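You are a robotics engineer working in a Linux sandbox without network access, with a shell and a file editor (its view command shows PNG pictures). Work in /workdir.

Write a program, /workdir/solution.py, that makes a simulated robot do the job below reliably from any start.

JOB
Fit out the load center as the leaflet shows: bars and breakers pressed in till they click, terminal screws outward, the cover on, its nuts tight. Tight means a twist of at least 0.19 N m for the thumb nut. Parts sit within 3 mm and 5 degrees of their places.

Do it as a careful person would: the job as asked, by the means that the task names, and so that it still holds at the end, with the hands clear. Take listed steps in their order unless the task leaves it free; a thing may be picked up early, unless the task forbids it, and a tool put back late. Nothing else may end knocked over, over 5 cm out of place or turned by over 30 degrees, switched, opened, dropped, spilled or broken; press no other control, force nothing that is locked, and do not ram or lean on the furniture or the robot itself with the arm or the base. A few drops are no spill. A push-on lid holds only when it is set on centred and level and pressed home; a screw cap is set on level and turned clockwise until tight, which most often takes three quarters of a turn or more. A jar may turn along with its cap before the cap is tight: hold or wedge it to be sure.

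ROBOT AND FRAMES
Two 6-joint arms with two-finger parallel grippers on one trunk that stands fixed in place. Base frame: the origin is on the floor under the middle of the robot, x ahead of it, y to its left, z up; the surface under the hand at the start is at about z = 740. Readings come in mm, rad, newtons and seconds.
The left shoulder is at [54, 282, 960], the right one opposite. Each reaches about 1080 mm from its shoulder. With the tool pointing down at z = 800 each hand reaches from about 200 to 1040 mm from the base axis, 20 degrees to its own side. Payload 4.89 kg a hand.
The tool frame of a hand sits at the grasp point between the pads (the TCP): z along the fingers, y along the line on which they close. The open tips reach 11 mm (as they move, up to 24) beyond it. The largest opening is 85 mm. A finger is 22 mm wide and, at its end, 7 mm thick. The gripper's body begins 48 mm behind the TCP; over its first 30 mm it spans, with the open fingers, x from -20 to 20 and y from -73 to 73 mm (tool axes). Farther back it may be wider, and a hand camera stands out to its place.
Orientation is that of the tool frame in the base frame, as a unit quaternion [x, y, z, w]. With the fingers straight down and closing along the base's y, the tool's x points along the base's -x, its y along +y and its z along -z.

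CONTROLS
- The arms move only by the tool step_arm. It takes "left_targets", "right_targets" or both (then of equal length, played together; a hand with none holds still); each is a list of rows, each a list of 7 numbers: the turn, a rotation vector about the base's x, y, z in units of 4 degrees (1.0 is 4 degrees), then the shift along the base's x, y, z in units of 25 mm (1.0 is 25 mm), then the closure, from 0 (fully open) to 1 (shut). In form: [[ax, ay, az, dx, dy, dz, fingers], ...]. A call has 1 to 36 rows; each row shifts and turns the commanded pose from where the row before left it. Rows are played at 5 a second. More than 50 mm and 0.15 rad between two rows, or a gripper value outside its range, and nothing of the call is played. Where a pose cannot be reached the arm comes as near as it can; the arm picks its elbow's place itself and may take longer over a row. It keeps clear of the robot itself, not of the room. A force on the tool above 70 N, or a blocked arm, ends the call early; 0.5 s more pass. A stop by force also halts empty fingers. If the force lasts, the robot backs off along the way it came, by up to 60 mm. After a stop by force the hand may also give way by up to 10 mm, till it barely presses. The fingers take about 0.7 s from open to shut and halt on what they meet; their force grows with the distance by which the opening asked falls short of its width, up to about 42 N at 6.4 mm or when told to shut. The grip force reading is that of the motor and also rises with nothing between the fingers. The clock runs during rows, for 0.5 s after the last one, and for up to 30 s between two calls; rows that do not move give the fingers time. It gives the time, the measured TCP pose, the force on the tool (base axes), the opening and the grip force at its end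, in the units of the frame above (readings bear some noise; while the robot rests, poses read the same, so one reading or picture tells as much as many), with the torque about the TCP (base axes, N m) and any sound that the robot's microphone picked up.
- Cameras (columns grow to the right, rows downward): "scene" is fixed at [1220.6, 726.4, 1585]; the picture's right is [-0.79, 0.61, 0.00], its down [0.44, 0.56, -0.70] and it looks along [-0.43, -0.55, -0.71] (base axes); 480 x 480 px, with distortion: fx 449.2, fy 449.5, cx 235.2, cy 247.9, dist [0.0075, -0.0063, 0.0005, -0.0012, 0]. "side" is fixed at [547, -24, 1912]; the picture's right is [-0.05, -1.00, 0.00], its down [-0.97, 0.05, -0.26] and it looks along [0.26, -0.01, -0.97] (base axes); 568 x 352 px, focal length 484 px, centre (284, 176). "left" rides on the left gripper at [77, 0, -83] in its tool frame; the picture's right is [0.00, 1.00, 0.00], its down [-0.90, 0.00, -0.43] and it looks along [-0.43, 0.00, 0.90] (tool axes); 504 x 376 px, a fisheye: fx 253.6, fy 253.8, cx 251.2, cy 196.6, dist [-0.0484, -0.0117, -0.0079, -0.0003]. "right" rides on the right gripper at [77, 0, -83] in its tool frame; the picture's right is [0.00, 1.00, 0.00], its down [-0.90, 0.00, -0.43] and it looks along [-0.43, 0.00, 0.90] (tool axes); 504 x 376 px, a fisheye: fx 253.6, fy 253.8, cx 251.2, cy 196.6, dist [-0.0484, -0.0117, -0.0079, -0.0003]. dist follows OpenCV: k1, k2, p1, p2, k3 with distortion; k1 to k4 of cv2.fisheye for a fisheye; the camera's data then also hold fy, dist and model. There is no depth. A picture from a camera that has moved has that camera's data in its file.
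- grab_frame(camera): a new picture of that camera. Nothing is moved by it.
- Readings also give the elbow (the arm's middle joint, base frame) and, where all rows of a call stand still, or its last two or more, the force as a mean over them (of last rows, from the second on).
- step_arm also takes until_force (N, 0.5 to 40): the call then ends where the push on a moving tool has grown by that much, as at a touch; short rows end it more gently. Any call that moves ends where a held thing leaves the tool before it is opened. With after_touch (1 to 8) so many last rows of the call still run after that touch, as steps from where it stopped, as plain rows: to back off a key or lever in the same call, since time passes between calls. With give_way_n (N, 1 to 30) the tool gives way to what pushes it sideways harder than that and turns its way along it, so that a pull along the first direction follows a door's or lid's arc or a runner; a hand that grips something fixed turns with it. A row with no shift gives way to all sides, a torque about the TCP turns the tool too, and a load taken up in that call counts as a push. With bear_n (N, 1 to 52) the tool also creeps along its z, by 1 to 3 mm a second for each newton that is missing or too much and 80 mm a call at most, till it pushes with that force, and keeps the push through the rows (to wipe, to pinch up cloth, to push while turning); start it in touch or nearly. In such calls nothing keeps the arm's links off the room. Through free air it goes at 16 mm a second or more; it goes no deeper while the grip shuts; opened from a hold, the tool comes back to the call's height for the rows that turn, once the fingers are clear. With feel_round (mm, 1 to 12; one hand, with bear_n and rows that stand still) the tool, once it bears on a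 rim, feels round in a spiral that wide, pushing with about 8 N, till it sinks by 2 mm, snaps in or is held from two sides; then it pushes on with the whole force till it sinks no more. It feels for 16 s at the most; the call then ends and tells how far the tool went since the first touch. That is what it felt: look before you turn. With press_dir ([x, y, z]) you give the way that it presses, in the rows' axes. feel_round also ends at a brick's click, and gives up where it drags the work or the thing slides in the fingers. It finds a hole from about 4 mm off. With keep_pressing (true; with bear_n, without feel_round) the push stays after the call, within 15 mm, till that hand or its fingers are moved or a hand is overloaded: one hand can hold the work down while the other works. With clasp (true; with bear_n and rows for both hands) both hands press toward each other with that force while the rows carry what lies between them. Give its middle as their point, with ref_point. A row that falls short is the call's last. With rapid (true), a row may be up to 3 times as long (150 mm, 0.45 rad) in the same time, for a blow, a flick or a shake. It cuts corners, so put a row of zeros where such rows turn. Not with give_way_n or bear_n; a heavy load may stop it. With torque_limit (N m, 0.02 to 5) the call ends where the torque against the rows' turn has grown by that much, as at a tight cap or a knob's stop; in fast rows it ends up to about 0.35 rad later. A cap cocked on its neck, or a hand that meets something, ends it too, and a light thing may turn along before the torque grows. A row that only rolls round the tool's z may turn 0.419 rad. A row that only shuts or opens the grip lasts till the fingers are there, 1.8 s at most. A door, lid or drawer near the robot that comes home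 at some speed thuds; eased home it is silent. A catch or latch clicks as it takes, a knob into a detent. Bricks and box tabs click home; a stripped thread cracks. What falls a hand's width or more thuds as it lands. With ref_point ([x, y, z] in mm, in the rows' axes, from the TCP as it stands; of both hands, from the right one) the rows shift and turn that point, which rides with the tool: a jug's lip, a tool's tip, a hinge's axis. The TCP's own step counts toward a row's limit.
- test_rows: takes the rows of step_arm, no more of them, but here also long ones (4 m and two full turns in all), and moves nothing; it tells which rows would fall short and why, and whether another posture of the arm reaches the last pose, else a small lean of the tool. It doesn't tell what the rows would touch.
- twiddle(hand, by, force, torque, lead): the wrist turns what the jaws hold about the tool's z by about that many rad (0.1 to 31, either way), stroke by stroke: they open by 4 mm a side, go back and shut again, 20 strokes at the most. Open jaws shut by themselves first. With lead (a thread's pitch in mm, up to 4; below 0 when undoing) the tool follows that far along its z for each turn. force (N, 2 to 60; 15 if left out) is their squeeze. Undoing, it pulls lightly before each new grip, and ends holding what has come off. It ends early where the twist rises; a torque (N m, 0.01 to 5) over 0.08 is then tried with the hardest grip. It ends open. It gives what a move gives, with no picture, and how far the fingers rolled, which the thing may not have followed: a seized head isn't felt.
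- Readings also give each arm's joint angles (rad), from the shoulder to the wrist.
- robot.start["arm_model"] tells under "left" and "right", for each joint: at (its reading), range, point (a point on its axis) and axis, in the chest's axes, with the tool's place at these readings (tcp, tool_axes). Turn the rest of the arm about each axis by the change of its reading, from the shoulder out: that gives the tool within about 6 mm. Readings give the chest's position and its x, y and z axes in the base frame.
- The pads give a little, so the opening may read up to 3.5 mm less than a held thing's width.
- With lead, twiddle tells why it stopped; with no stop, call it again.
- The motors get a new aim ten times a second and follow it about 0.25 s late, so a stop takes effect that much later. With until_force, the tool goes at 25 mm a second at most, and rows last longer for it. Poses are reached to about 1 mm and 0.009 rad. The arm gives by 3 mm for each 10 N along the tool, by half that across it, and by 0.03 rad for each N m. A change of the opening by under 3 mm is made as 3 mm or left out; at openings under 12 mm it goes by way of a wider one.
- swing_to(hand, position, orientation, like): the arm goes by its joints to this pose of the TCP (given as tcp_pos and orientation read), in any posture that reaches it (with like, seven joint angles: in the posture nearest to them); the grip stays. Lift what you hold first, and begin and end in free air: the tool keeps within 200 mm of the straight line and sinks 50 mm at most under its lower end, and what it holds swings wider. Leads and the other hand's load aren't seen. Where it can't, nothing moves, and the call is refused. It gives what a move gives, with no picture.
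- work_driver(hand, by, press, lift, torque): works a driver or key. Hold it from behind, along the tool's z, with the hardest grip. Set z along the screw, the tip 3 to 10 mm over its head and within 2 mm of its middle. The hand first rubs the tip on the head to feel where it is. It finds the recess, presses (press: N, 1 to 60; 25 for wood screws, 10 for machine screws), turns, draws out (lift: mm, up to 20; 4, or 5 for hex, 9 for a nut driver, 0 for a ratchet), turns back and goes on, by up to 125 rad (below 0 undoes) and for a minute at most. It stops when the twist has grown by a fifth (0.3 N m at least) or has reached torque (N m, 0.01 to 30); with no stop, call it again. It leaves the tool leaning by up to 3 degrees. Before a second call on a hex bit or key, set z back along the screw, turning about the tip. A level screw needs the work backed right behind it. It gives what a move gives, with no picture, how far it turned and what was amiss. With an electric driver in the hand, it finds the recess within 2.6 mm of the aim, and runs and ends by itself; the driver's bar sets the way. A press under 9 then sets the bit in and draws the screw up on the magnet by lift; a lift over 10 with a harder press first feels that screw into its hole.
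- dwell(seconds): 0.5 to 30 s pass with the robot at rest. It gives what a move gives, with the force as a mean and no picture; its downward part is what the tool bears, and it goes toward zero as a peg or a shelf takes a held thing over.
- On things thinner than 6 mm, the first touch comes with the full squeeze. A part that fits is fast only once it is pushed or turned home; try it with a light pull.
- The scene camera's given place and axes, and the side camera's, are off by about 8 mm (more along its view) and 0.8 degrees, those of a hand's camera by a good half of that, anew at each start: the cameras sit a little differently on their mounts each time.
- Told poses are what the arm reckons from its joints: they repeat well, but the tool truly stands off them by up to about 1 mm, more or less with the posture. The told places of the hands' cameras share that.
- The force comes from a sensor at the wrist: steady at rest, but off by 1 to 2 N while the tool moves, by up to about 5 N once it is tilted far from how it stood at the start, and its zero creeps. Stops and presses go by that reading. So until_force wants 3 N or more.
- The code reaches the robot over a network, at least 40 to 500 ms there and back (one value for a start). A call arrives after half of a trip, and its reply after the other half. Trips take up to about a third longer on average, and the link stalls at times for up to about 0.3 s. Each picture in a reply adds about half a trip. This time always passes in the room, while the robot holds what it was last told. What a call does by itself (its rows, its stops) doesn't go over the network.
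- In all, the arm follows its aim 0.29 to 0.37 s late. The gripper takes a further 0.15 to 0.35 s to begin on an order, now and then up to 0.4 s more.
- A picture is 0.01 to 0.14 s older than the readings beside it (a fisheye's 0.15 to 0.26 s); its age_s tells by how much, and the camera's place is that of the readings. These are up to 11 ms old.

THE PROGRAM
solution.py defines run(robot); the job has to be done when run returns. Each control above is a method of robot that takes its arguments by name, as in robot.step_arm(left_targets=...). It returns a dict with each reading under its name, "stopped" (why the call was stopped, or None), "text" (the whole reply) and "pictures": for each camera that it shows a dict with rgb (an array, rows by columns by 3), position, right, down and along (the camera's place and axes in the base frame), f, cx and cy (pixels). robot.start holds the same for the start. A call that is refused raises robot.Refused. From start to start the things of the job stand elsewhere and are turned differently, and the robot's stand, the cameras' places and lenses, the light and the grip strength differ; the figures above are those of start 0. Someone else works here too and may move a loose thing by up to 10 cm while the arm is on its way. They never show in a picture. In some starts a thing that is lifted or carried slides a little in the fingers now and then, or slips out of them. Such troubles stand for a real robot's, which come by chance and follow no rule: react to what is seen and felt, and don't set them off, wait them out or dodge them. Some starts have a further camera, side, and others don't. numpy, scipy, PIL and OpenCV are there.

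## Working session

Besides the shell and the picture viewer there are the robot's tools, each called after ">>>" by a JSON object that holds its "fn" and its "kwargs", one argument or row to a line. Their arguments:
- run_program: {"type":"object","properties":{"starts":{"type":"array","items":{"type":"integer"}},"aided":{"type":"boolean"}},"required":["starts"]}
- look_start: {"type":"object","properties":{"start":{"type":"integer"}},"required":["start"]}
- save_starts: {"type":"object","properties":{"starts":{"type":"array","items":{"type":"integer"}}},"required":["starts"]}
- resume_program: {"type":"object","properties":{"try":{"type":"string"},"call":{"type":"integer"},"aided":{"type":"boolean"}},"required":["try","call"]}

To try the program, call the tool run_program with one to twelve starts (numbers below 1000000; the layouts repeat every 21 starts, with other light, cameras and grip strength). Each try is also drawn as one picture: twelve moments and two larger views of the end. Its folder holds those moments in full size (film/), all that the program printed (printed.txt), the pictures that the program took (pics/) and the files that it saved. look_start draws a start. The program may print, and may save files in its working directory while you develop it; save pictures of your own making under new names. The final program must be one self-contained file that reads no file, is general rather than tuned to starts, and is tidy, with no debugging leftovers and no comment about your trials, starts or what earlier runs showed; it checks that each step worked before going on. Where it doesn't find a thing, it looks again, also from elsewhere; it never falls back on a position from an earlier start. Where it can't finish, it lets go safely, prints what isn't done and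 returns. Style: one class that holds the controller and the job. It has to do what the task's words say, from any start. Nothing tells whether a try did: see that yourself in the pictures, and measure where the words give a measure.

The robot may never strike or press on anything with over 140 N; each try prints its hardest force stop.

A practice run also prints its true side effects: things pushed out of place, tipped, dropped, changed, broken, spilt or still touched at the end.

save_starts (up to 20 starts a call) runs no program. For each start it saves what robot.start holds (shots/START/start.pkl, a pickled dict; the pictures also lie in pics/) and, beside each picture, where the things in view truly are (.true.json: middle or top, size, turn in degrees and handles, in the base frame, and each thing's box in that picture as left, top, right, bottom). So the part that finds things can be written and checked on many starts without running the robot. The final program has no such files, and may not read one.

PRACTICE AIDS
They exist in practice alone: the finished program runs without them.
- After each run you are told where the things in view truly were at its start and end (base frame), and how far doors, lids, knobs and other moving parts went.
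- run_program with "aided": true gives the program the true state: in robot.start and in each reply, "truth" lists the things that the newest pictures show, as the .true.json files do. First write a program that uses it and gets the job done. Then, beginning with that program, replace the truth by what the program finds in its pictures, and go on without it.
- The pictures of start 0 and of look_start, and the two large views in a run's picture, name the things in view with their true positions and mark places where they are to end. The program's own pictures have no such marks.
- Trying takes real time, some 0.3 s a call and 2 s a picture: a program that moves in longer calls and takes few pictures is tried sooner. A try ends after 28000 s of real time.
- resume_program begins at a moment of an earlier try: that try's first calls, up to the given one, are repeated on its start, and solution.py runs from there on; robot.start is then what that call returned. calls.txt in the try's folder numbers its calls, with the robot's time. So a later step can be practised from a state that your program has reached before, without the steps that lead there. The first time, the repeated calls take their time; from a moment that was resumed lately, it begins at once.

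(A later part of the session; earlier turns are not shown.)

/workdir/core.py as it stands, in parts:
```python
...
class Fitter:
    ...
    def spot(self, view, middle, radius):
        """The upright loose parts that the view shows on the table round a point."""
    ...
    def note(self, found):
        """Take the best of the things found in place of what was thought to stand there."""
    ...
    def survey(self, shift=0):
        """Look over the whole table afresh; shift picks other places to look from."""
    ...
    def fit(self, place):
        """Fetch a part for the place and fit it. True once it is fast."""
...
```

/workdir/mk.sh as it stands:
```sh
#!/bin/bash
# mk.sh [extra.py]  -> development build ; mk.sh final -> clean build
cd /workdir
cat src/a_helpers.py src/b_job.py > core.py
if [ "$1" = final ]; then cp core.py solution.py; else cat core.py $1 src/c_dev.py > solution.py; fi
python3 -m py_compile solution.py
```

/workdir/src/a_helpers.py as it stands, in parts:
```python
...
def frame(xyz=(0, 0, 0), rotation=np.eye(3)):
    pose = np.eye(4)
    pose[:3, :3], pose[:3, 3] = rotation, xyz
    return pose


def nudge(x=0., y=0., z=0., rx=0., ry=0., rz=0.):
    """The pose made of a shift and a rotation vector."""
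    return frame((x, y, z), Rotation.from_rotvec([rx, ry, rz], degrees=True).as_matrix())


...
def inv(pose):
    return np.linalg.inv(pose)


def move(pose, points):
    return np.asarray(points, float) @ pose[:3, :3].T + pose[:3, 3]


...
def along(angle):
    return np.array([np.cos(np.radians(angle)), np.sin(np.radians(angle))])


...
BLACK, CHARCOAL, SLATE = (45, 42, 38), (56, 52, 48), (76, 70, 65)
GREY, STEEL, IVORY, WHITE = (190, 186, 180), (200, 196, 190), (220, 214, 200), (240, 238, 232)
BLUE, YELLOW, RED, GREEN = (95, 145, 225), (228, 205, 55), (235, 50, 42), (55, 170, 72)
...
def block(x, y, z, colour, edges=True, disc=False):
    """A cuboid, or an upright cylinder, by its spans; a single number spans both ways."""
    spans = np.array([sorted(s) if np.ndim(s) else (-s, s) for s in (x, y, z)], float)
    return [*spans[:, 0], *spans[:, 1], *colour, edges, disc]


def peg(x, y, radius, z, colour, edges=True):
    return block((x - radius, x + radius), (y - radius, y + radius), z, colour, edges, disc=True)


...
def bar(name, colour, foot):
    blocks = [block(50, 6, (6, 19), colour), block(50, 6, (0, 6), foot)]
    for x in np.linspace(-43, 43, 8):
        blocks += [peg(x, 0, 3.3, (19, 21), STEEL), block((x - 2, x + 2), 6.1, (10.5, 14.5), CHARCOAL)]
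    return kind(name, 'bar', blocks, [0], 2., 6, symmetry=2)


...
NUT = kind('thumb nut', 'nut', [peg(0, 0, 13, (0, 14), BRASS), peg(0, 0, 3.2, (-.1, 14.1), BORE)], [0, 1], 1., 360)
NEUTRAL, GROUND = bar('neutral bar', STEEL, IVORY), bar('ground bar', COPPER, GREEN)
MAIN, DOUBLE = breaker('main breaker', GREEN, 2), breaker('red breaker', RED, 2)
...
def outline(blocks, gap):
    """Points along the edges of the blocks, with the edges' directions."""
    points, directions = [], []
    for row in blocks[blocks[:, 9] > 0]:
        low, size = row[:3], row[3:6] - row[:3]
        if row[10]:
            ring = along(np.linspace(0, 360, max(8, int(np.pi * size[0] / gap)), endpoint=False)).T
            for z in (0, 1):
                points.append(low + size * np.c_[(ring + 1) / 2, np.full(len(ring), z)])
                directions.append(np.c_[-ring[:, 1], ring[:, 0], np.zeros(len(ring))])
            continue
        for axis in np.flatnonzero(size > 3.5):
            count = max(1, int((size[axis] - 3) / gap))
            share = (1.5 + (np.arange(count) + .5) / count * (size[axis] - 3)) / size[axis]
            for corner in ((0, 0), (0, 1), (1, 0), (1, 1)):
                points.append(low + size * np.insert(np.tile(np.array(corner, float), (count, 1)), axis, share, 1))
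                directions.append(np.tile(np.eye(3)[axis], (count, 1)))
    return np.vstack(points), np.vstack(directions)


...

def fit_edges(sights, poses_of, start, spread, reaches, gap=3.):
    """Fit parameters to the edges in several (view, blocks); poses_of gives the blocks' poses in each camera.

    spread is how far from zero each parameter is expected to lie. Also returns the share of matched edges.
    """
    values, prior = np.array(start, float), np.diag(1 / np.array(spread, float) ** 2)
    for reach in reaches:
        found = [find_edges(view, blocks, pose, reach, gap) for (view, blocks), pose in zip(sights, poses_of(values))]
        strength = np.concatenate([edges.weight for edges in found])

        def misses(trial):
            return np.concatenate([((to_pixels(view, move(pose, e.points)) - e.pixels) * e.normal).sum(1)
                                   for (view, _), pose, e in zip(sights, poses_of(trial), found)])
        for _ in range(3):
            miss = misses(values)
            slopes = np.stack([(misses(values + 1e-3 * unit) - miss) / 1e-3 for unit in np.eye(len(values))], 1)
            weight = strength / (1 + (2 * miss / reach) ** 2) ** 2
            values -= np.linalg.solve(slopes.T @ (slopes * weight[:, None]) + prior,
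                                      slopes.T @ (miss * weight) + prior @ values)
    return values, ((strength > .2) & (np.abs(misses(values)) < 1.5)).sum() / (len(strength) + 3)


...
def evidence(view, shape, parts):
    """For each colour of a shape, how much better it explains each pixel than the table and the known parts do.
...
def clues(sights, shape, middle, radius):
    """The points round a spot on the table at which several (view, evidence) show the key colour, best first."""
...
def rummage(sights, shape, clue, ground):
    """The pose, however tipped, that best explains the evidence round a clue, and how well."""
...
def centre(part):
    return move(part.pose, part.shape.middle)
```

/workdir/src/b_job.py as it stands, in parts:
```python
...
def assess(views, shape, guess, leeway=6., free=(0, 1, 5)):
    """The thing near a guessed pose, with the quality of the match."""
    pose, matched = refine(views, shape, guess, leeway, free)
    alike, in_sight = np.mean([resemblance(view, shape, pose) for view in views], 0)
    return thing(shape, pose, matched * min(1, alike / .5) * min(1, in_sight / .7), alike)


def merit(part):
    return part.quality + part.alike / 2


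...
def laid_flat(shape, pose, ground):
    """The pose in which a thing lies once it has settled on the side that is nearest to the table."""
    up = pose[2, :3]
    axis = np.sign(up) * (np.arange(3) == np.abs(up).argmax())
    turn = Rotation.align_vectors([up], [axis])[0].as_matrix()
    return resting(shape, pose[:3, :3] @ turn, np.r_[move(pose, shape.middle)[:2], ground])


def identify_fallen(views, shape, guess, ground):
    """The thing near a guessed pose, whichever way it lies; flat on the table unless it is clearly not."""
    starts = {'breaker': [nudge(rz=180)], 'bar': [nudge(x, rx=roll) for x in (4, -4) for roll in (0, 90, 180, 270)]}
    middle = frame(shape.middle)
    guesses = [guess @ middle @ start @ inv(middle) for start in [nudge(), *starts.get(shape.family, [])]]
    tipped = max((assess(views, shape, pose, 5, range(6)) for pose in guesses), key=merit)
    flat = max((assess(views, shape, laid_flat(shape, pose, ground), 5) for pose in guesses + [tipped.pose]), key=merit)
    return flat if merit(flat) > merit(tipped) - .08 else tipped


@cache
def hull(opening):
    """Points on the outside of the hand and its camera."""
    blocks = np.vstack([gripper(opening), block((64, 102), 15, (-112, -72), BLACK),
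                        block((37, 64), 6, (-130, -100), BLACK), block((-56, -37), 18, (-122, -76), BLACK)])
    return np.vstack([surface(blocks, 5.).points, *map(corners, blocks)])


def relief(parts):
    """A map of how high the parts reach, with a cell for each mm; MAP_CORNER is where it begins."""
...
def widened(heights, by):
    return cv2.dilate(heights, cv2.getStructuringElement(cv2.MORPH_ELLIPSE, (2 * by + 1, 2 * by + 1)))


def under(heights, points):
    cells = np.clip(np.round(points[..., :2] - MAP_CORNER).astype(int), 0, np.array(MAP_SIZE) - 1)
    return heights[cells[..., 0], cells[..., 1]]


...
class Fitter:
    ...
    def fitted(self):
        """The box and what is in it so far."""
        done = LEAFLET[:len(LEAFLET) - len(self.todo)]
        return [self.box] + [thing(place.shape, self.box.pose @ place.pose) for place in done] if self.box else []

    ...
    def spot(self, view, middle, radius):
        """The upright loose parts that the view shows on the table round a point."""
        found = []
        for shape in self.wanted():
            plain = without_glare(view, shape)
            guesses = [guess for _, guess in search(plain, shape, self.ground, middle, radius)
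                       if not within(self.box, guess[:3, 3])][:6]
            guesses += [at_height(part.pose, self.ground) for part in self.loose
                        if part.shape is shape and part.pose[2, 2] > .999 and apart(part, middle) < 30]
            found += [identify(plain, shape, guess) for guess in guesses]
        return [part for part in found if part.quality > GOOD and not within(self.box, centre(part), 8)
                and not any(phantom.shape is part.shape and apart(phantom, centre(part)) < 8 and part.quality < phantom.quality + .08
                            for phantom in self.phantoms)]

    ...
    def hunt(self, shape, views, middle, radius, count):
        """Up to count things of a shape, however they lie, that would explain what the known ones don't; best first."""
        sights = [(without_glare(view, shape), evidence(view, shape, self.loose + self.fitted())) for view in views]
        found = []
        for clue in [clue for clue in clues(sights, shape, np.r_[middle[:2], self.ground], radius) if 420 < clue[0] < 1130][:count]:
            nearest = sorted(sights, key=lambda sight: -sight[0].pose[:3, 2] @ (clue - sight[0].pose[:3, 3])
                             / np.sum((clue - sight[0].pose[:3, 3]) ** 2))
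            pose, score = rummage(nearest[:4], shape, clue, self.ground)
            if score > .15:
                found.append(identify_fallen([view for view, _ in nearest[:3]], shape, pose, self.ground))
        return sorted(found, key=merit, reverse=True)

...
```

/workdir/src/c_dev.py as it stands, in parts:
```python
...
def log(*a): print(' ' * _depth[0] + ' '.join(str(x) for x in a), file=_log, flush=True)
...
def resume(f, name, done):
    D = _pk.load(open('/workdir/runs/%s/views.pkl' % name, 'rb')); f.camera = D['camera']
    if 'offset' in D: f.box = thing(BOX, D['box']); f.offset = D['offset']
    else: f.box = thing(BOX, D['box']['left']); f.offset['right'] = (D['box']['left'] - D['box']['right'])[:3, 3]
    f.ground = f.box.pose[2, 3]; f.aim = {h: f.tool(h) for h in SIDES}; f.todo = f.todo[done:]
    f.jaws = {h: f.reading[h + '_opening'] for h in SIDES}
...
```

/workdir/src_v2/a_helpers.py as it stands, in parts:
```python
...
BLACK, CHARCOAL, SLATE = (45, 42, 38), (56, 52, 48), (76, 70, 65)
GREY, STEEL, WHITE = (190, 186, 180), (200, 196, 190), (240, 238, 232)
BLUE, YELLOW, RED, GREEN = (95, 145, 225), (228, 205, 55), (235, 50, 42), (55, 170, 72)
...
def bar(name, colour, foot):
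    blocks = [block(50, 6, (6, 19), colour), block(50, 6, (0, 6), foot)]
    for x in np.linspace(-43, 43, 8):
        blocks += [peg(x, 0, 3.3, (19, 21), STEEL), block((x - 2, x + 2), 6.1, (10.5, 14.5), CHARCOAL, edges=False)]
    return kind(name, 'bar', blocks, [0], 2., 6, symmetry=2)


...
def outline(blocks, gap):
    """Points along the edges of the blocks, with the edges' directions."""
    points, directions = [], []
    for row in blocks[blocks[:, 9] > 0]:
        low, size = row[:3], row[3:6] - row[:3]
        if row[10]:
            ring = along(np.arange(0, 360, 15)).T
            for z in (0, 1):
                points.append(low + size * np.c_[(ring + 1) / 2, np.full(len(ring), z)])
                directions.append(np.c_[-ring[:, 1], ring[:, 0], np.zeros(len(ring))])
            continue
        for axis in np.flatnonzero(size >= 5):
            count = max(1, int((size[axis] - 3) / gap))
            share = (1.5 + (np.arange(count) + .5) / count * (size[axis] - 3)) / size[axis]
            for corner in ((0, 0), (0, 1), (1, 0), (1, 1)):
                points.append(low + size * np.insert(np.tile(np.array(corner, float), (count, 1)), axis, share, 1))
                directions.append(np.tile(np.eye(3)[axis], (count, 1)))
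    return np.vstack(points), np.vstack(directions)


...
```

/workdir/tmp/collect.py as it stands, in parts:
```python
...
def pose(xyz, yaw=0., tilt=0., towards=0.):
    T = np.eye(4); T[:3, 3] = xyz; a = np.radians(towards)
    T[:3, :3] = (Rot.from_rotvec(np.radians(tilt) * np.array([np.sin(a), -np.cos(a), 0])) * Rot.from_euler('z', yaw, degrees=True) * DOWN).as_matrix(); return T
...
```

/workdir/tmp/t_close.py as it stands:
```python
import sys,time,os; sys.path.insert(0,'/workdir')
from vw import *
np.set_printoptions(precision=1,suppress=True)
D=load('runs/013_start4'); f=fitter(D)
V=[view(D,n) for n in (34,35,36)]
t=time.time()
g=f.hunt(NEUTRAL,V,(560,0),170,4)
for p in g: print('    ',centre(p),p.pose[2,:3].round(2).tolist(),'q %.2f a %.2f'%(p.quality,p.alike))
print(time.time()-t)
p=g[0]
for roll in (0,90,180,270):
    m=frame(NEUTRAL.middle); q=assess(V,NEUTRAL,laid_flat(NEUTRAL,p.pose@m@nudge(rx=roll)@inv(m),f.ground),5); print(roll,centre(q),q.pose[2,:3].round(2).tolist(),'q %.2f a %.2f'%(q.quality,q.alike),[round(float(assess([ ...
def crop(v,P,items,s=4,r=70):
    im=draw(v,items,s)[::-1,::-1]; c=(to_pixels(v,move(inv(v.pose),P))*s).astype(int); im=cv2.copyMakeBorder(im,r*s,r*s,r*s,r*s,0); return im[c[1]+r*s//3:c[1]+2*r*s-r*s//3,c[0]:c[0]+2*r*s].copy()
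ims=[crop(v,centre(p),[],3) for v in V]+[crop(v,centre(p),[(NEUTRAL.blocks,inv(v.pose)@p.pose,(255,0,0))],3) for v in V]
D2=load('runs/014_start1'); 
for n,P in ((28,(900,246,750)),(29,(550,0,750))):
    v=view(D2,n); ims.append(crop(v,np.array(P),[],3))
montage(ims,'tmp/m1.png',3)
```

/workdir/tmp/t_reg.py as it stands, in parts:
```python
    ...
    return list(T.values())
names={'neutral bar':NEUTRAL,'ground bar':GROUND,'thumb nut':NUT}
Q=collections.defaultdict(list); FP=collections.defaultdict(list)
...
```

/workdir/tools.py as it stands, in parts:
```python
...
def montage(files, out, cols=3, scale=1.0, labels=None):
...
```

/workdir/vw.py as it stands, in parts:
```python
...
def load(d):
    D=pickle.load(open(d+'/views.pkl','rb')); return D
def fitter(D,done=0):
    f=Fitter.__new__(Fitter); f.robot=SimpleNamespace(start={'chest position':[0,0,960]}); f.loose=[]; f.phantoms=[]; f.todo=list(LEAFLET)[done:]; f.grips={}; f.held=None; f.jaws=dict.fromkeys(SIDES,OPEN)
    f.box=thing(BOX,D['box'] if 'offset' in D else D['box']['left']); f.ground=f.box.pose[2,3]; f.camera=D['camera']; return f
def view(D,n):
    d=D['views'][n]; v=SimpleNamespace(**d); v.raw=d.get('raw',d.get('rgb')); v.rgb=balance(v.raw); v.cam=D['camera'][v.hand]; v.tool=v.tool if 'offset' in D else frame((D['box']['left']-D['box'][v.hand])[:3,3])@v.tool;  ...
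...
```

```bash
cd /workdir && python3 - <<'E'
s=open('src/a_helpers.py').read()
s=s.replace("block((x - 2, x + 2), 6.1, (10.5, 14.5), CHARCOAL)]","block((x - 2, x + 2), 6.1, (10.5, 14.5), CHARCOAL, edges=False)]")
s=s.replace("np.flatnonzero(size > 3.5)","np.flatnonzero(size >= 5)")
s=s.replace("ring = along(np.linspace(0, 360, max(8, int(np.pi * size[0] / gap)), endpoint=False)).T\n            for z","ring = along(np.arange(0, 360, 15)).T\n            for z")
open('src/a_helpers.py','w').write(s)
s=open('src/b_job.py').read()
i=s.index('def identify_fallen'); j=s.index('@cache\ndef hull')
s=s[:i]+'''def identify_fallen(views, shape, guess, ground, props):
    """The thing near a guessed pose, whichever way it lies: flat on the table, or leaning on the map of props."""
    starts = {'breaker': [nudge(rz=180)], 'bar': [nudge(x, rx=roll) for x in (4, -4) for roll in (0, 90, 180, 270)]}
    middle = frame(shape.middle)
    guesses = [guess @ middle @ start @ inv(middle) for start in [nudge(), *starts.get(shape.family, [])]]
    tipped = max((assess(views, shape, pose, 5, range(6)) for pose in guesses), key=merit)
    flat = max((assess(views, shape, laid_flat(shape, pose, ground), 5) for pose in guesses + [tipped.pose]), key=merit)
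    propped = under(props, move(tipped.pose, shape.skin.points)).any()
    return tipped if propped and merit(tipped) > merit(flat) + .08 else flat


'''+s[j:]
s=s.replace("""        found = []
        for clue in [clue""","""        props, found = widened(relief(self.loose + self.fitted()), 3), []
        for clue in [clue""")
s=s.replace("shape, pose, self.ground))\n        return sorted(found","shape, pose, self.ground, props))\n        return sorted(found")
open('src/b_job.py','w').write(s)
E
./mk.sh; python3 tmp/t_close.py; python3 tmp/t_reg.py
```

```text
     [546.4  10.8 746.8] [0.0, 1.0, -0.0] q 0.80 a 0.57
4.521899223327637
0 [546.4  10.8 746.8] [-0.0, 1.0, 0.0] q 0.80 a 0.58 [0.55, 0.61, 0.83]
90 [545.4  11.2 751.2] [-0.0, 0.0, -1.0] q 0.31 a 0.65 [0.66, 0.36, 0.61]
180 [545.7  10.6 746.8] [-0.0, -1.0, 0.0] q 0.62 a 0.48 [0.52, 0.57, 0.65]
270 [546.3  11.2 751.2] [-0.0, -0.0, 1.0] q 0.41 a 0.67 [0.68, 0.49, 0.71]
thumb nut 23 q [0.81 0.82 0.85 0.86] alike [0.59 0.6  0.7 ] err [1.02 1.79 2.12]
   FP [(0.69, 0.49, 6, 13, [810.0, -380.0]), (0.68, 0.66, 9, 13, [860.0, -277.0]), (0.67, 0.6, 8, 12, [613.0, -99.0]), (0.67, 0.42, 6, 15, [693.0, -372.0]), (0.65, 0.53, 6, 15, [869.0, -321.0]), (0.64, 0.56, 1, 15, [835.0, -375.0])]
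ground bar 15 q [0.87 0.91 0.96 0.97] alike [0.61 0.63 0.71] err [0.88 1.51 1.72]
   FP [(0.85, 0.59, 6, 2, [951.0, 449.0]), (0.59, 0.49, 4, 3, [969.0, 338.0]), (0.58, 0.42, 10, 1, [1017.0, 534.0])]
neutral bar 15 q [0.7  0.74 0.84 0.88] alike [0.54 0.56 0.9 ] err [0.88 1.76 1.79]
   FP [(0.93, 0.63, 6, 2, [947.0, 249.0]), (0.64, 0.79, 9, 2, [1126.0, 192.0]), (0.64, 0.68, 4, 2, [1099.0, 250.0]), (0.63, 0.78, 6, 2, [1121.0, 245.0]), (0.63, 0.48, 9, 13, [914.0, -442.0]), (0.61, 0.7, 4, 14, [1121.0, -245.0])]
```

```bash
cd /workdir && python3 - <<'E'
s=open('src/a_helpers.py').read()
s=s.replace("blocks += [peg(x, 0, 3.3, (19, 21), STEEL), block(","blocks += [peg(x, 0, 3.3, (19, 19.5), STEEL), peg(x, 0, 1.5, (19.5, 21), STEEL, edges=False),\n                   block(")
open('src/a_helpers.py','w').write(s)
t=open('tmp/t_close.py').read()
t=t.replace("p.pose[2,:3].round(2).tolist()","p.pose[:3,2].round(2).tolist()").replace("q.pose[2,:3].round(2).tolist()","q.pose[:3,2].round(2).tolist()")
open('tmp/t_close.py','w').write(t)
t=open('tmp/t_reg.py').read()
t=t.replace("names={'neutral bar':NEUTRAL,'ground bar':GROUND,'thumb nut':NUT}","names={k:v for k,v in {'neutral bar':NEUTRAL,'ground bar':GROUND,'thumb nut':NUT}.items() if k[0] in sys.argv[1]}")
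open('tmp/t_reg.py','w').write(t)
E
./mk.sh; python3 tmp/t_close.py; python3 tmp/t_reg.py ng;  sed -i "s/bar('neutral bar', STEEL, IVORY)/bar('neutral bar', STEEL, WHITE)/" src/a_helpers.py; ./mk.sh;  python3 tmp/t_close.py; python3 tmp/t_reg.py n
```

```text
     [547.   11.  746.8] [0.98, 0.22, 0.0] q 0.79 a 0.66
4.526864528656006
0 [547.2  11.  746.8] [0.98, 0.22, 0.0] q 0.76 a 0.67 [0.53, 0.6, 0.71]
90 [545.7  11.1 751.2] [0.0, 0.0, -1.0] q 0.33 a 0.65 [0.66, 0.36, 0.61]
180 [545.8  10.6 746.8] [-0.97, -0.23, 0.0] q 0.67 a 0.48 [0.52, 0.68, 0.73]
270 [547.   11.  751.2] [-0.0, -0.0, 1.0] q 0.50 a 0.68 [0.75, 0.57, 0.73]
ground bar 15 q [0.86 0.91 0.95 0.96] alike [0.56 0.6  0.71] err [1.75 2.74 2.81]
   FP [(0.84, 0.57, 6, 2, [952.0, 451.0]), (0.56, 0.41, 10, 1, [1018.0, 535.0])]
neutral bar 15 q [0.63 0.7  0.75 0.81] alike [0.58 0.59 0.89] err [0.89 1.74 1.74]
   FP [(0.8, 0.67, 6, 2, [951.0, 238.0]), (0.65, 0.49, 9, 13, [914.0, -442.0]), (0.61, 0.85, 6, 2, [1154.0, 213.0]), (0.61, 0.47, 4, 12, [797.0, -227.0]), (0.57, 0.69, 4, 2, [1099.0, 250.0]), (0.56, 0.52, 3, 13, [889.0, -409.0])]
     [547.9  11.2 746.8] [0.97, 0.23, 0.0] q 0.65 a 0.79
4.8787384033203125
0 [547.9  11.2 746.8] [0.97, 0.23, 0.0] q 0.64 a 0.79 [0.9, 0.71, 0.51]
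90 [545.6  11.2 751.2] [0.0, 0.0, -1.0] q 0.30 a 0.78 [0.75, 0.36, 0.42]
180 [546.9  10.9 746.8] [-0.97, -0.24, 0.0] q 0.66 a 0.52 [0.53, 0.66, 0.64]
270 [547.5  10.8 751.2] [-0.0, -0.0, 1.0] q 0.49 a 0.69 [0.75, 0.69, 0.61]
neutral bar 15 q [0.66 0.73 0.77 0.84] alike [0.58 0.59 0.89] err [0.92 1.66 1.78]
   FP [(0.8, 0.67, 6, 2, [951.0, 238.0]), (0.72, 0.49, 9, 13, [914.0, -442.0]), (0.65, 0.56, 4, 12, [815.0, -221.0]), (0.65, 0.51, 3, 13, [884.0, -410.0]), (0.62, 0.57, 8, 14, [1101.0, -299.0]), (0.61, 0.77, 7, 15, [962.0, -100.0])]
```

```bash
cd /workdir && python3 - <<'E'
s=open('src/a_helpers.py').read()
s=s.replace("blocks += [peg(x, 0, 3.3, (19, 19.5), STEEL), peg(x, 0, 1.5, (19.5, 21), STEEL, edges=False),\n                   block(","blocks += [peg(x, 0, 3.3, (19, 21), STEEL), block(")
s=s.replace("GREY, STEEL, IVORY, WHITE = (190, 186, 180), (200, 196, 190), (220, 214, 200), (240, 238, 232)","GREY, STEEL, WHITE = (190, 186, 180), (200, 196, 190), (240, 238, 232)")
s=s.replace("def fit_edges(sights, poses_of, start, spread, reaches, gap=3.):","def fit_edges(sights, poses_of, start, spread, reaches, gap=3.):")
s=s.replace("    return values, ((strength > .2) & (np.abs(misses(values)) < 1.5)).sum() / (len(strength) + 3)","    tolerance = 1.5 if len(sights) == 1 else 2.\n    return values, ((strength > .2) & (np.abs(misses(values)) < tolerance)).sum() / (len(strength) + 3)")
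open('src/a_helpers.py','w').write(s)
E
diff src/a_helpers.py src_v2/a_helpers.py; cat > tmp/e_res.py <<'E'

def DEV_RUN(f):
    resume(f, '012_start4', 0)
    f.survey()
    log('RESULT', f.fit(f.todo[0]))
E
./mk.sh tmp/e_res.py; python3 tmp/t_close.py
```

```text
361,362c361
<     tolerance = 1.5 if len(sights) == 1 else 2.
<     return values, ((strength > .2) & (np.abs(misses(values)) < tolerance)).sum() / (len(strength) + 3)
---
>     return values, ((strength > .2) & (np.abs(misses(values)) < 1.5)).sum() / (len(strength) + 3)
     [547.8  11.2 746.8] [0.97, 0.24, -0.0] q 0.81 a 0.79
3.5024566650390625
0 [547.8  11.2 746.8] [0.97, 0.24, 0.0] q 0.80 a 0.79 [0.89, 0.67, 0.56]
90 [547.1  11.4 751.2] [-0.0, -0.0, 1.0] q 0.39 a 0.69 [0.75, 0.53, 0.54]
180 [547.1  10.9 746.8] [-0.97, -0.24, 0.0] q 0.70 a 0.52 [0.53, 0.6, 0.55]
270 [545.6  11.2 751.2] [0.0, 0.0, -1.0] q 0.31 a 0.78 [0.75, 0.36, 0.42]
```

>>> {"fn": "resume_program", "kwargs": {
  "try": "012_start4",
  "call": 145,
  "aided": true
}}

```text
start 4: the program ran to its end; ended at 1466 s after 425 calls; force stops 0; side effects: none; picture: runs/015_start4/film.png
truly, at the start (base frame, mm): panel cover middle [756.0, 425.0, 759.0], turned -109.0 degrees; double breaker middle [1004.0, -154.0, 773.0], turned -92.0 degrees; branch breaker middle [882.0, -300.0, 773.0], turned -102.0 degrees; branch breaker middle [639.0, -321.0, 773.0], turned -61.0 degrees; branch breaker middle [837.0, -398.0, 773.0], turned -95.0 degrees; branch breaker middle [618.0, -189.0, 773.0], turned -82.0 degrees; branch breaker middle [668.0, -400.0, 773.0], turned -124.0 degrees; branch breaker middle [774.0, -246.0, 773.0], turned -74.0 degrees; double breaker middle [949.0, -430.0, 773.0], turned -74.0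 degrees; branch breaker middle [665.0, -260.0, 773.0], turned -95.0 degrees; branch breaker middle [845.0, -352.0, 773.0], turned -90.0 degrees; main breaker middle [1033.0, -304.0, 773.0], turned -57.0 degrees; neutral bar middle [953.0, 247.0, 750.0], turned 9.0 degrees; ground bar middle [970.0, 373.0, 750.0], turned -3.0 degrees; thumb nut middle [996.0, 147.0, 747.0], turned -112.0 degrees; thumb nut middle [1011.0, 270.0, 747.0], turned -105.0 degrees
truly, at the end (base frame, mm): panel cover middle [756.0, 425.0, 759.0], turned -109.0 degrees; double breaker middle [1004.0, -154.0, 773.0], turned -92.0 degrees; branch breaker middle [882.0, -300.0, 773.0], turned -102.0 degrees; branch breaker middle [639.0, -321.0, 773.0], turned -61.0 degrees; branch breaker middle [837.0, -398.0, 773.0], turned -95.0 degrees; branch breaker middle [618.0, -189.0, 773.0], turned -82.0 degrees; branch breaker middle [668.0, -400.0, 773.0], turned -124.0 degrees; branch breaker middle [774.0, -246.0, 773.0], turned -74.0 degrees; double breaker middle [949.0, -430.0, 773.0], turned -74.0 degrees; branch breaker middle [665.0, -260.0, 773.0], turned -95.0 degrees; branch breaker middle [845.0, -352.0, 773.0], turned -90.0 degrees; main breaker middle [1033.0, -304.0, 773.0], turned -57.0 degrees; neutral bar middle [694.0, -27.0, 790.0], turned -2.0 degrees; ground bar middle [970.0, 373.0, 750.0], turned -3.0 degrees; thumb nut middle [996.0, 147.0, 747.0], turned -112.0 degrees; thumb nut middle [1011.0, 270.0, 747.0], turned -105.0 degrees
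left 18 pics 115 cpu 518 real 1090
```

```bash
cd /workdir; grep -v '^ *\. ' runs/015_start4/log.txt | cut -c1-220 | head -120; grep 'left the tool' runs/015_start4/log.txt | cut -c1-200
```

```text
survey t323 call 0
    <cover [755.7 424.7 758.4 -19.3] q=0.99>
    <red breaker [ 949.9 -429.8  773.4   16.6] q=0.97>
    <white breaker [ 837.8 -397.6  773.4   -5. ] q=0.93>
    <ground bar [970.9 373.9 751.2  86.2] q=0.97>
    <white breaker [ 774.2 -245.7  773.4   16. ] q=0.93>
    <thumb nut [996.2 147.8 747.7   8.4] q=0.95>
    <yellow breaker [ 618.3 -189.5  773.4    7.5] q=0.98>
    <blue breaker [ 639.3 -320.5  773.4   29.3] q=0.93>
    <thumb nut [1014.2  327.4  747.7    7.4] q=0.95>
    <blue breaker [ 665.5 -259.6  773.4   -4.7] q=0.95>
    <main breaker [1034.2 -303.9  773.4   33.3] q=0.98>
    <red breaker [1004.8 -154.2  773.4   -1.5] q=0.98>
    <blue breaker [ 668.1 -399.5  773.4  -33.4] q=0.90>
    <thumb nut [1011.   270.8  747.7   -7.7] q=0.90>
    <neutral bar [692.6 264.  751.2 161.8] q=0.84>
    <yellow breaker [ 846.3 -351.8  773.4    0.4] q=0.96>
    <neutral bar [550.5   7.4 751.2 103.4] q=0.94>
    <thumb nut [1079.7  389.   747.7   -0.1] q=0.81>
    <yellow breaker [ 882.8 -300.   773.4  -11.9] q=0.92>
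fit t385 call 40 <neutral bar [   0.  -106.    41.5    0. ] q=0.00>
 choose t385 call 40
 => choose <right <neutral bar [550.5   7.4 751.2 103.4] q=0.94> direct=True cost=1 open=28 [550.5   7.4 773.8 103.4  -0.    0. ]>
 pick t385 call 40
  check t385 call 40
  => check <neutral bar [544.3   5.2 751.2 104. ] q=0.82>
  examine t440 call 51 neutral bar [544.3   5.2 751.2]
   hunt t463 call 62
   => hunt [<neutral bar [544.4  10.6 746.8 103.9] up[-0.0, 1.0, -0.0] q=0.93>]
  => examine <neutral bar [544.4  10.6 746.8 103.9] up[-0.0, 1.0, -0.0] q=0.93>
 => pick False
 choose t463 call 62
 => choose <left <neutral bar [692.6 264.  751.2 161.8] q=0.84> direct=False cost=98 open=28 [692.6 264.  773.8 -18.2   0.   -0. ]>
 pick t463 call 62
  check t463 call 62
  examine t484 call 65 neutral bar [692.6 264.  751.2]
   hunt t508 call 75
   => hunt []
 => pick False
 choose t508 call 75
 => choose <left <neutral bar [544.4  10.6 746.8 103.9] up[-0.0, 1.0, -0.0] q=0.93> direct=False cost=264 open=32 [535.3  47.5 766.9 -76.1   9.6 -38.8]>
 pick t508 call 75
  check t508 call 75
  => check <neutral bar [543.5  11.4 746.8 103.2] up[-0.0, 1.0, -0.0] q=0.69>
 => pick True
 set_down t543 call 85
  free_spot t543 call 85
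  => free_spot [587.8 -10.  828.7 -30.  -43.3  25. ]
  let_go t554 call 88
 => set_down True
 choose t558 call 91
 => choose <right <neutral bar [570.2   0.4 790.7 149.6] up[1.0, -0.0, 0.0] q=1.00> direct=False cost=152 open=26 [577.6  13.3 781.   60.1 -22.5 -39. ]>
 pick t558 call 91
  check t558 call 91
  => check <neutral bar [568.9   2.  790.7 148. ] up[1.0, -0.0, 0.0] q=0.83>
 => pick True
 set_down t580 call 100
  free_spot t580 call 100
  => free_spot [578.7   4.9 766.1  30.   39.   22.5]
  let_go t592 call 103
 => set_down True
 choose t597 call 106
 => choose <right <neutral bar [ 569.4   -1.   751.2 -150.1] q=1.00> direct=True cost=-2 open=28 [569.4  -1.  773.8  29.9   0.    0. ]>
 pick t597 call 106
  check t597 call 106
  => check <neutral bar [ 570.7   -0.2  751.2 -149.8] q=0.97>
 => pick True
 click_in t616 call 116
 => click_in False
 recover t619 call 117
  let_go t619 call 117
  examine t622 call 120 neutral bar [765.6 -82.7 844. ]
   hunt t643 call 130
   => hunt []
  survey t643 call 130
   hunt t714 call 170
   => hunt [<neutral bar [1056.7  247.6  751.2  -86.7] up[0.0, 0.0, -1.0] q=0.66> <neutral bar [1061.4  167.6  751.2  -86.7] up[-0.0, -0.0, -1.0] q=0.58> <neutral bar [1090.5  103.2  790.7   79. ] up[-1.0, -0.0, 0.0] q=0
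   examine t714 call 170 neutral bar [1056.7  247.6  751.2]
    hunt t768 call 181
    => hunt [<neutral bar [1062.8  137.5  751.2  -88.1] up[-0.0, 0.0, -1.0] q=0.59> <neutral bar [1061.2  172.2  751.2  -86.4] up[0.0, -0.0, -1.0] q=0.57> <neutral bar [1141.6  248.3  751.2  120.4] up[0.0, -0.0, -1.0] q=
   examine t768 call 181 neutral bar [1061.4  167.6  751.2]
    hunt t808 call 191
    => hunt [<neutral bar [1119.7  140.7  751.2   80.4] up[-0.0, 0.0, -1.0] q=0.51> <neutral bar [1129.7  128.1  746.8   80.8] up[0.0, -1.0, -0.0] q=0.52> <neutral bar [1141.3  147.7  751.2 -133.1] up[0.0, 0.0, -1.0] q=0
   examine t808 call 191 neutral bar [1090.5  103.2  790.7]
    hunt t852 call 201
    => hunt [<neutral bar [1121.   141.6  751.2   79.4] up[-0.0, 0.0, -1.0] q=0.49> <neutral bar [1121.6  141.5  751.2   78.3] up[-0.0, 0.0, -1.0] q=0.48> <neutral bar [1126.9  141.4  751.2   84.6] up[0.0, -0.0, -1.0] q=
   examine t852 call 201 neutral bar [1068.9   14.5  751.2]
    hunt t896 call 211
    => hunt [<neutral bar [1073.4  -51.2  751.2  -86.6] up[-0.0, -0.0, -1.0] q=0.58> <neutral bar [1125.6  110.6  751.2  -48.7] up[-0.0, -0.0, -1.0] q=0.41> <neutral bar [1090.    65.9  751.2   81.7] up[0.0, 0.0, -1.0] q
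      <thumb nut [996.4 147.6 747.7   0. ] q=0.93>
      <thumb nut [1011.2  270.5  747.7   -0. ] q=0.93>
      <thumb nut [1116.5   24.9  747.7   -0. ] q=0.72>
      <ground bar [970.3 373.7 751.2  86.7] q=0.98>
      <thumb nut [1079.7  389.1  747.7   10.2] q=0.93>
      <thumb nut [1014.3  327.4  747.7    0. ] q=0.94>
      <cover [755.5 425.2 758.4 -19.2] q=1.00>
      <red breaker [ 949.9 -429.8  773.4   16.6] q=0.97>
      <white breaker [ 837.8 -397.4  773.4   -5.1] q=0.92>
      <blue breaker [ 639.4 -320.6  773.4   29.4] q=0.92>
      <yellow breaker [ 617.8 -188.7  773.4    8.3] q=0.98>
      <blue breaker [ 665.5 -259.4  773.4   -4.8] q=0.94>
      <white breaker [ 774.1 -245.6  773.4   15.9] q=0.90>
      <main breaker [1034.1 -303.9  773.4   33.4] q=0.98>
      <blue breaker [ 668.1 -399.4  773.4  -33.5] q=0.90>
      <red breaker [1004.6 -154.5  773.4   -1.3] q=0.97>
      <yellow breaker [ 846.3 -351.5  773.4    0.3] q=0.96>
      <yellow breaker [ 882.7 -300.1  773.4  -11.9] q=0.92>
      <thumb nut [ 889.3 -322.8  747.7   -0. ] q=0.73>
 choose t896 call 211
 survey t896 call 211 0
     <cover [755.5 425.1 758.4 -19.2] q=1.00>
     <white breaker [ 774.  -246.1  773.4   16. ] q=0.95>
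     <red breaker [ 950.  -429.9  773.4   16.7] q=0.97>
     <ground bar [970.8 373.9 751.2  86.2] q=0.98>
     <thumb nut [995.9 147.8 747.7   6.9] q=0.95>
     <blue breaker [ 639.5 -320.6  773.4   30. ] q=0.93>
     <thumb nut [1014.3  327.5  747.7   -9.5] q=0.95>
     <yellow breaker [ 618.5 -189.5  773.4    7.7] q=0.97>
     <white breaker [ 837.6 -397.5  773.4   -5.2] q=0.92>
     <blue breaker [ 665.6 -259.6  773.4   -4.8] q=0.94>
  . 117 step r n12 u [765.6 -82.6 866.6   6.8   0.   -0.1] F [-0.1 -0.3 -0.4] op 2.7 stopped in row 9 (right hand): the held thing left the tool; the commanded pose is now the measured one
```

View /workdir/runs/015_start4/film.png

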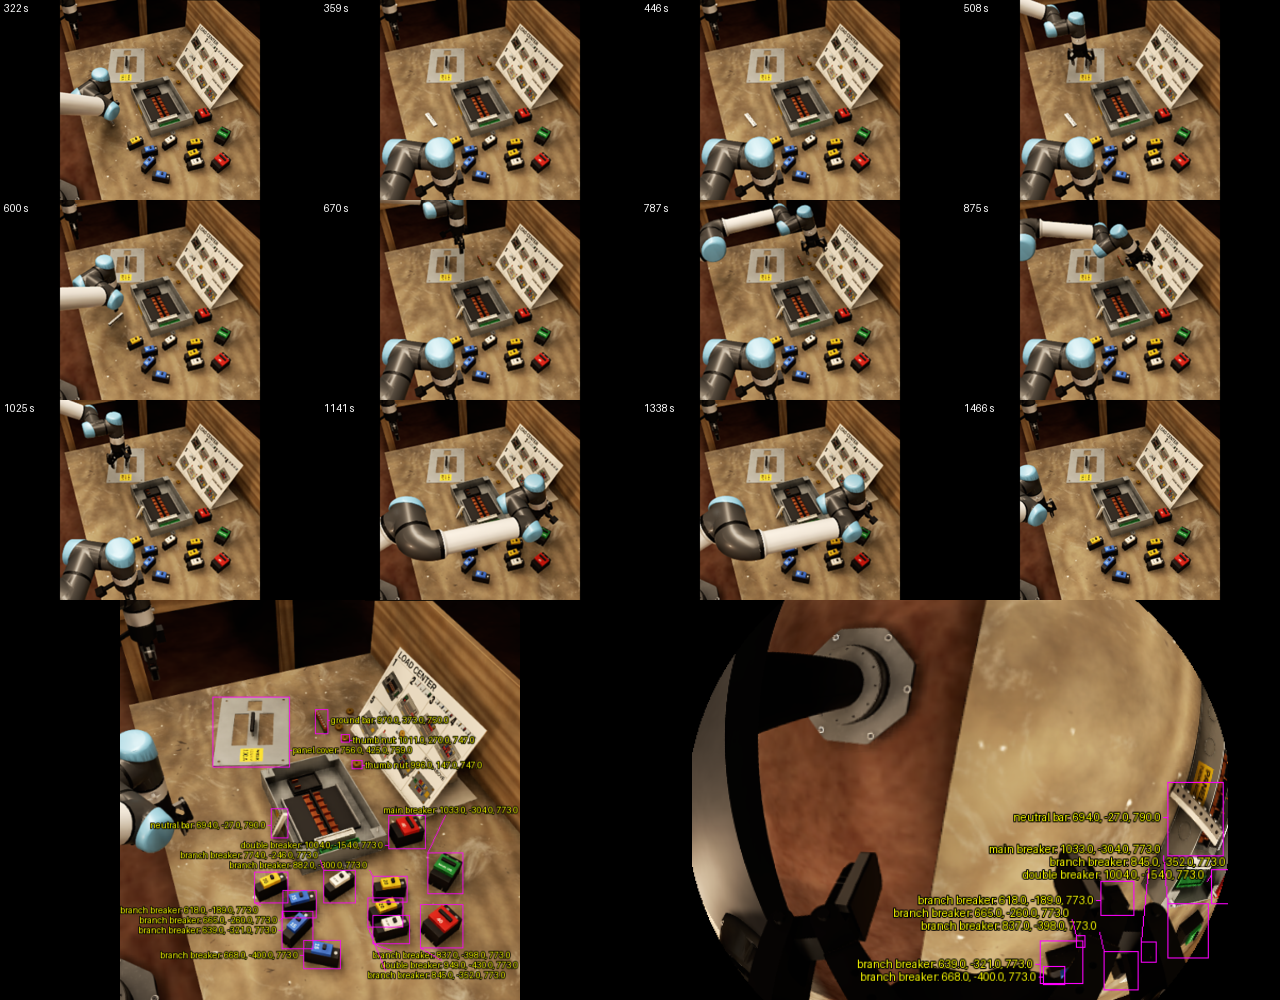

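```bash
cd /workdir && grep 'look' runs/015_start4/log.txt | awk '$2>=120 && $2<=131'; python3 vw.py runs/015_start4 23 24 25 26 27 28
```

```text
   . 124 look 23
   . 127 look 24
   . 130 look 25
```

View /workdir/tmp/m1.png

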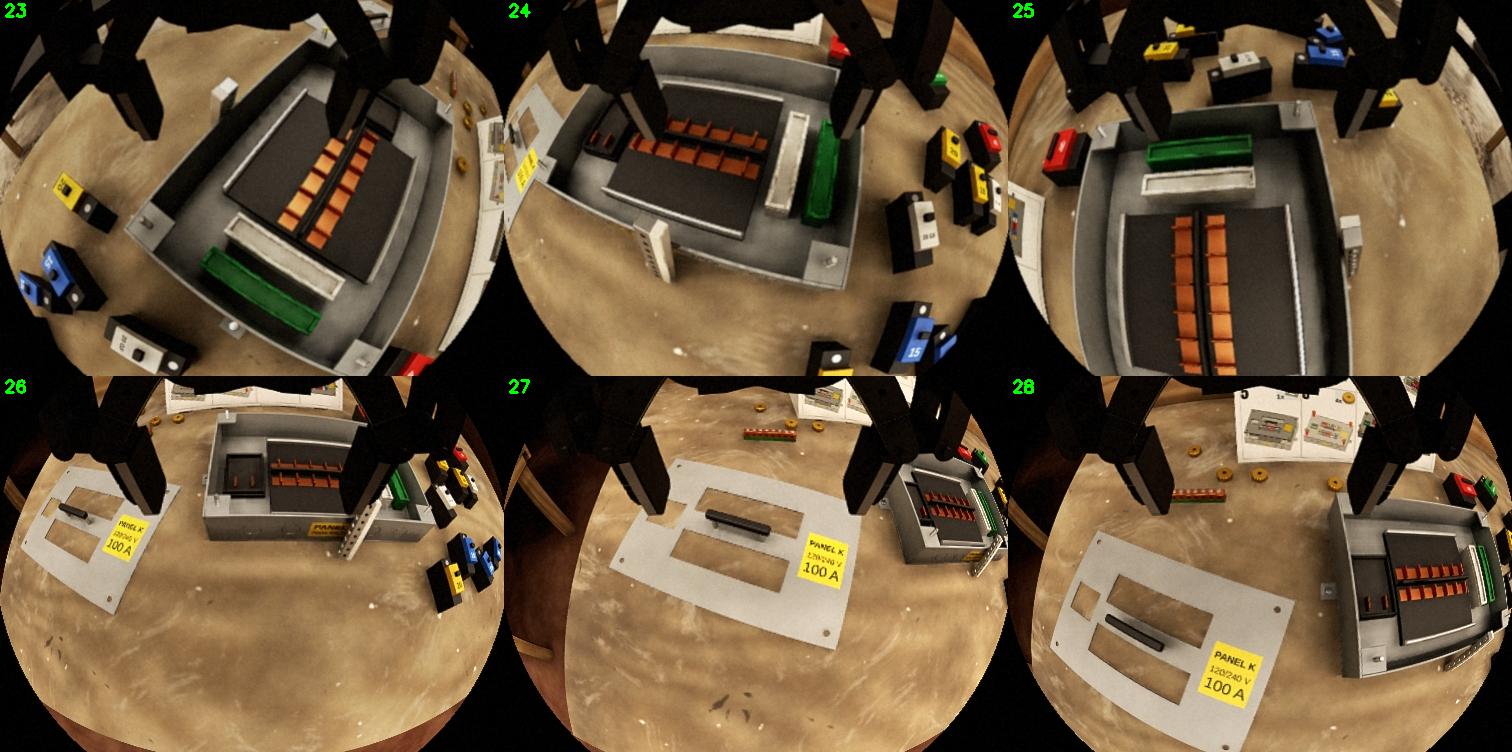

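```bash
cd /workdir && cat > tmp/t_ev.py <<'E'
import sys,time,os; sys.path.insert(0,'/workdir')
from vw import *
np.set_printoptions(precision=1,suppress=True)
D=load('runs/015_start4'); f=fitter(D)
V=[view(D,n) for n in (23,24,25)]
f.note([p for v in V for p in f.spot(v,np.array([765,-82,0]),160) if p.shape is not NEUTRAL])
sh=NEUTRAL
S=[(v,evidence(v,sh,f.loose+f.fitted())) for v in V]
print(sh.skin.colours)
ims=[]
for k in (1,2):
  for v,e in S: ims.append(cv2.cvtColor(np.uint8(127+127*e[k])[::-1,::-1].copy(),cv2.COLOR_GRAY2BGR))
montage(ims,'tmp/m1.png',3)
C=clues(S,sh,np.array([765,-82,f.ground]),170); print(C)
for c in C[:6]:
    p,s=rummage(S,sh,c,f.ground); print(c,move(p,sh.middle),p[:3,0].round(2).tolist(),s)
p,s=rummage(S,sh,np.array([694,-27,790.]),f.ground); print(move(p,sh.middle),p[:3,0].round(2).tolist(),s)
q=identify_fallen(V,sh,p,f.ground,widened(relief(f.fitted()),3)); print(centre(q),q.pose[:3,:3].round(2).tolist(),q.quality,q.alike)
E
python3 tmp/t_ev.py
```

```text
[[ 56.  52.  48.]
 [200. 196. 190.]
 [240. 238. 232.]]
[array([ 763. , -252. ,  792.7]), array([703. , -32. , 818.7]), array([ 647. , -188. ,  782.7]), array([ 671. , -252. ,  818.7]), array([ 819. , -104. ,  772.7])]
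[ 763.  -252.   792.7] [ 780.3 -261.6  782.5] [0.16, -0.71, -0.69] 0.2989117702384398
[703.  -32.  818.7] [700.4 -27.6 796.5] [-0.3, 0.15, -0.94] 0.03209230600452422
[ 647.  -188.   782.7] [ 632.4 -180.9  789.2] [0.46, 0.24, 0.85] -0.04419911081953637
[ 671.  -252.   818.7] [ 664.  -275.1  843.2] [0.17, 0.67, 0.72] 0.0
[ 819.  -104.   772.7] [ 822.  -106.8  763.1] [1.0, -0.01, -0.1] 0.06445012998038314
[698.  -20.8 790.9] [-0.2, 0.27, -0.94] 0.059554212808773876
[694.8 -24.1 789.8] [[-0.29, -0.94, 0.17], [0.18, 0.12, 0.98], [-0.94, 0.32, 0.14]] 0.627906976744186 0.8251657883326212
```

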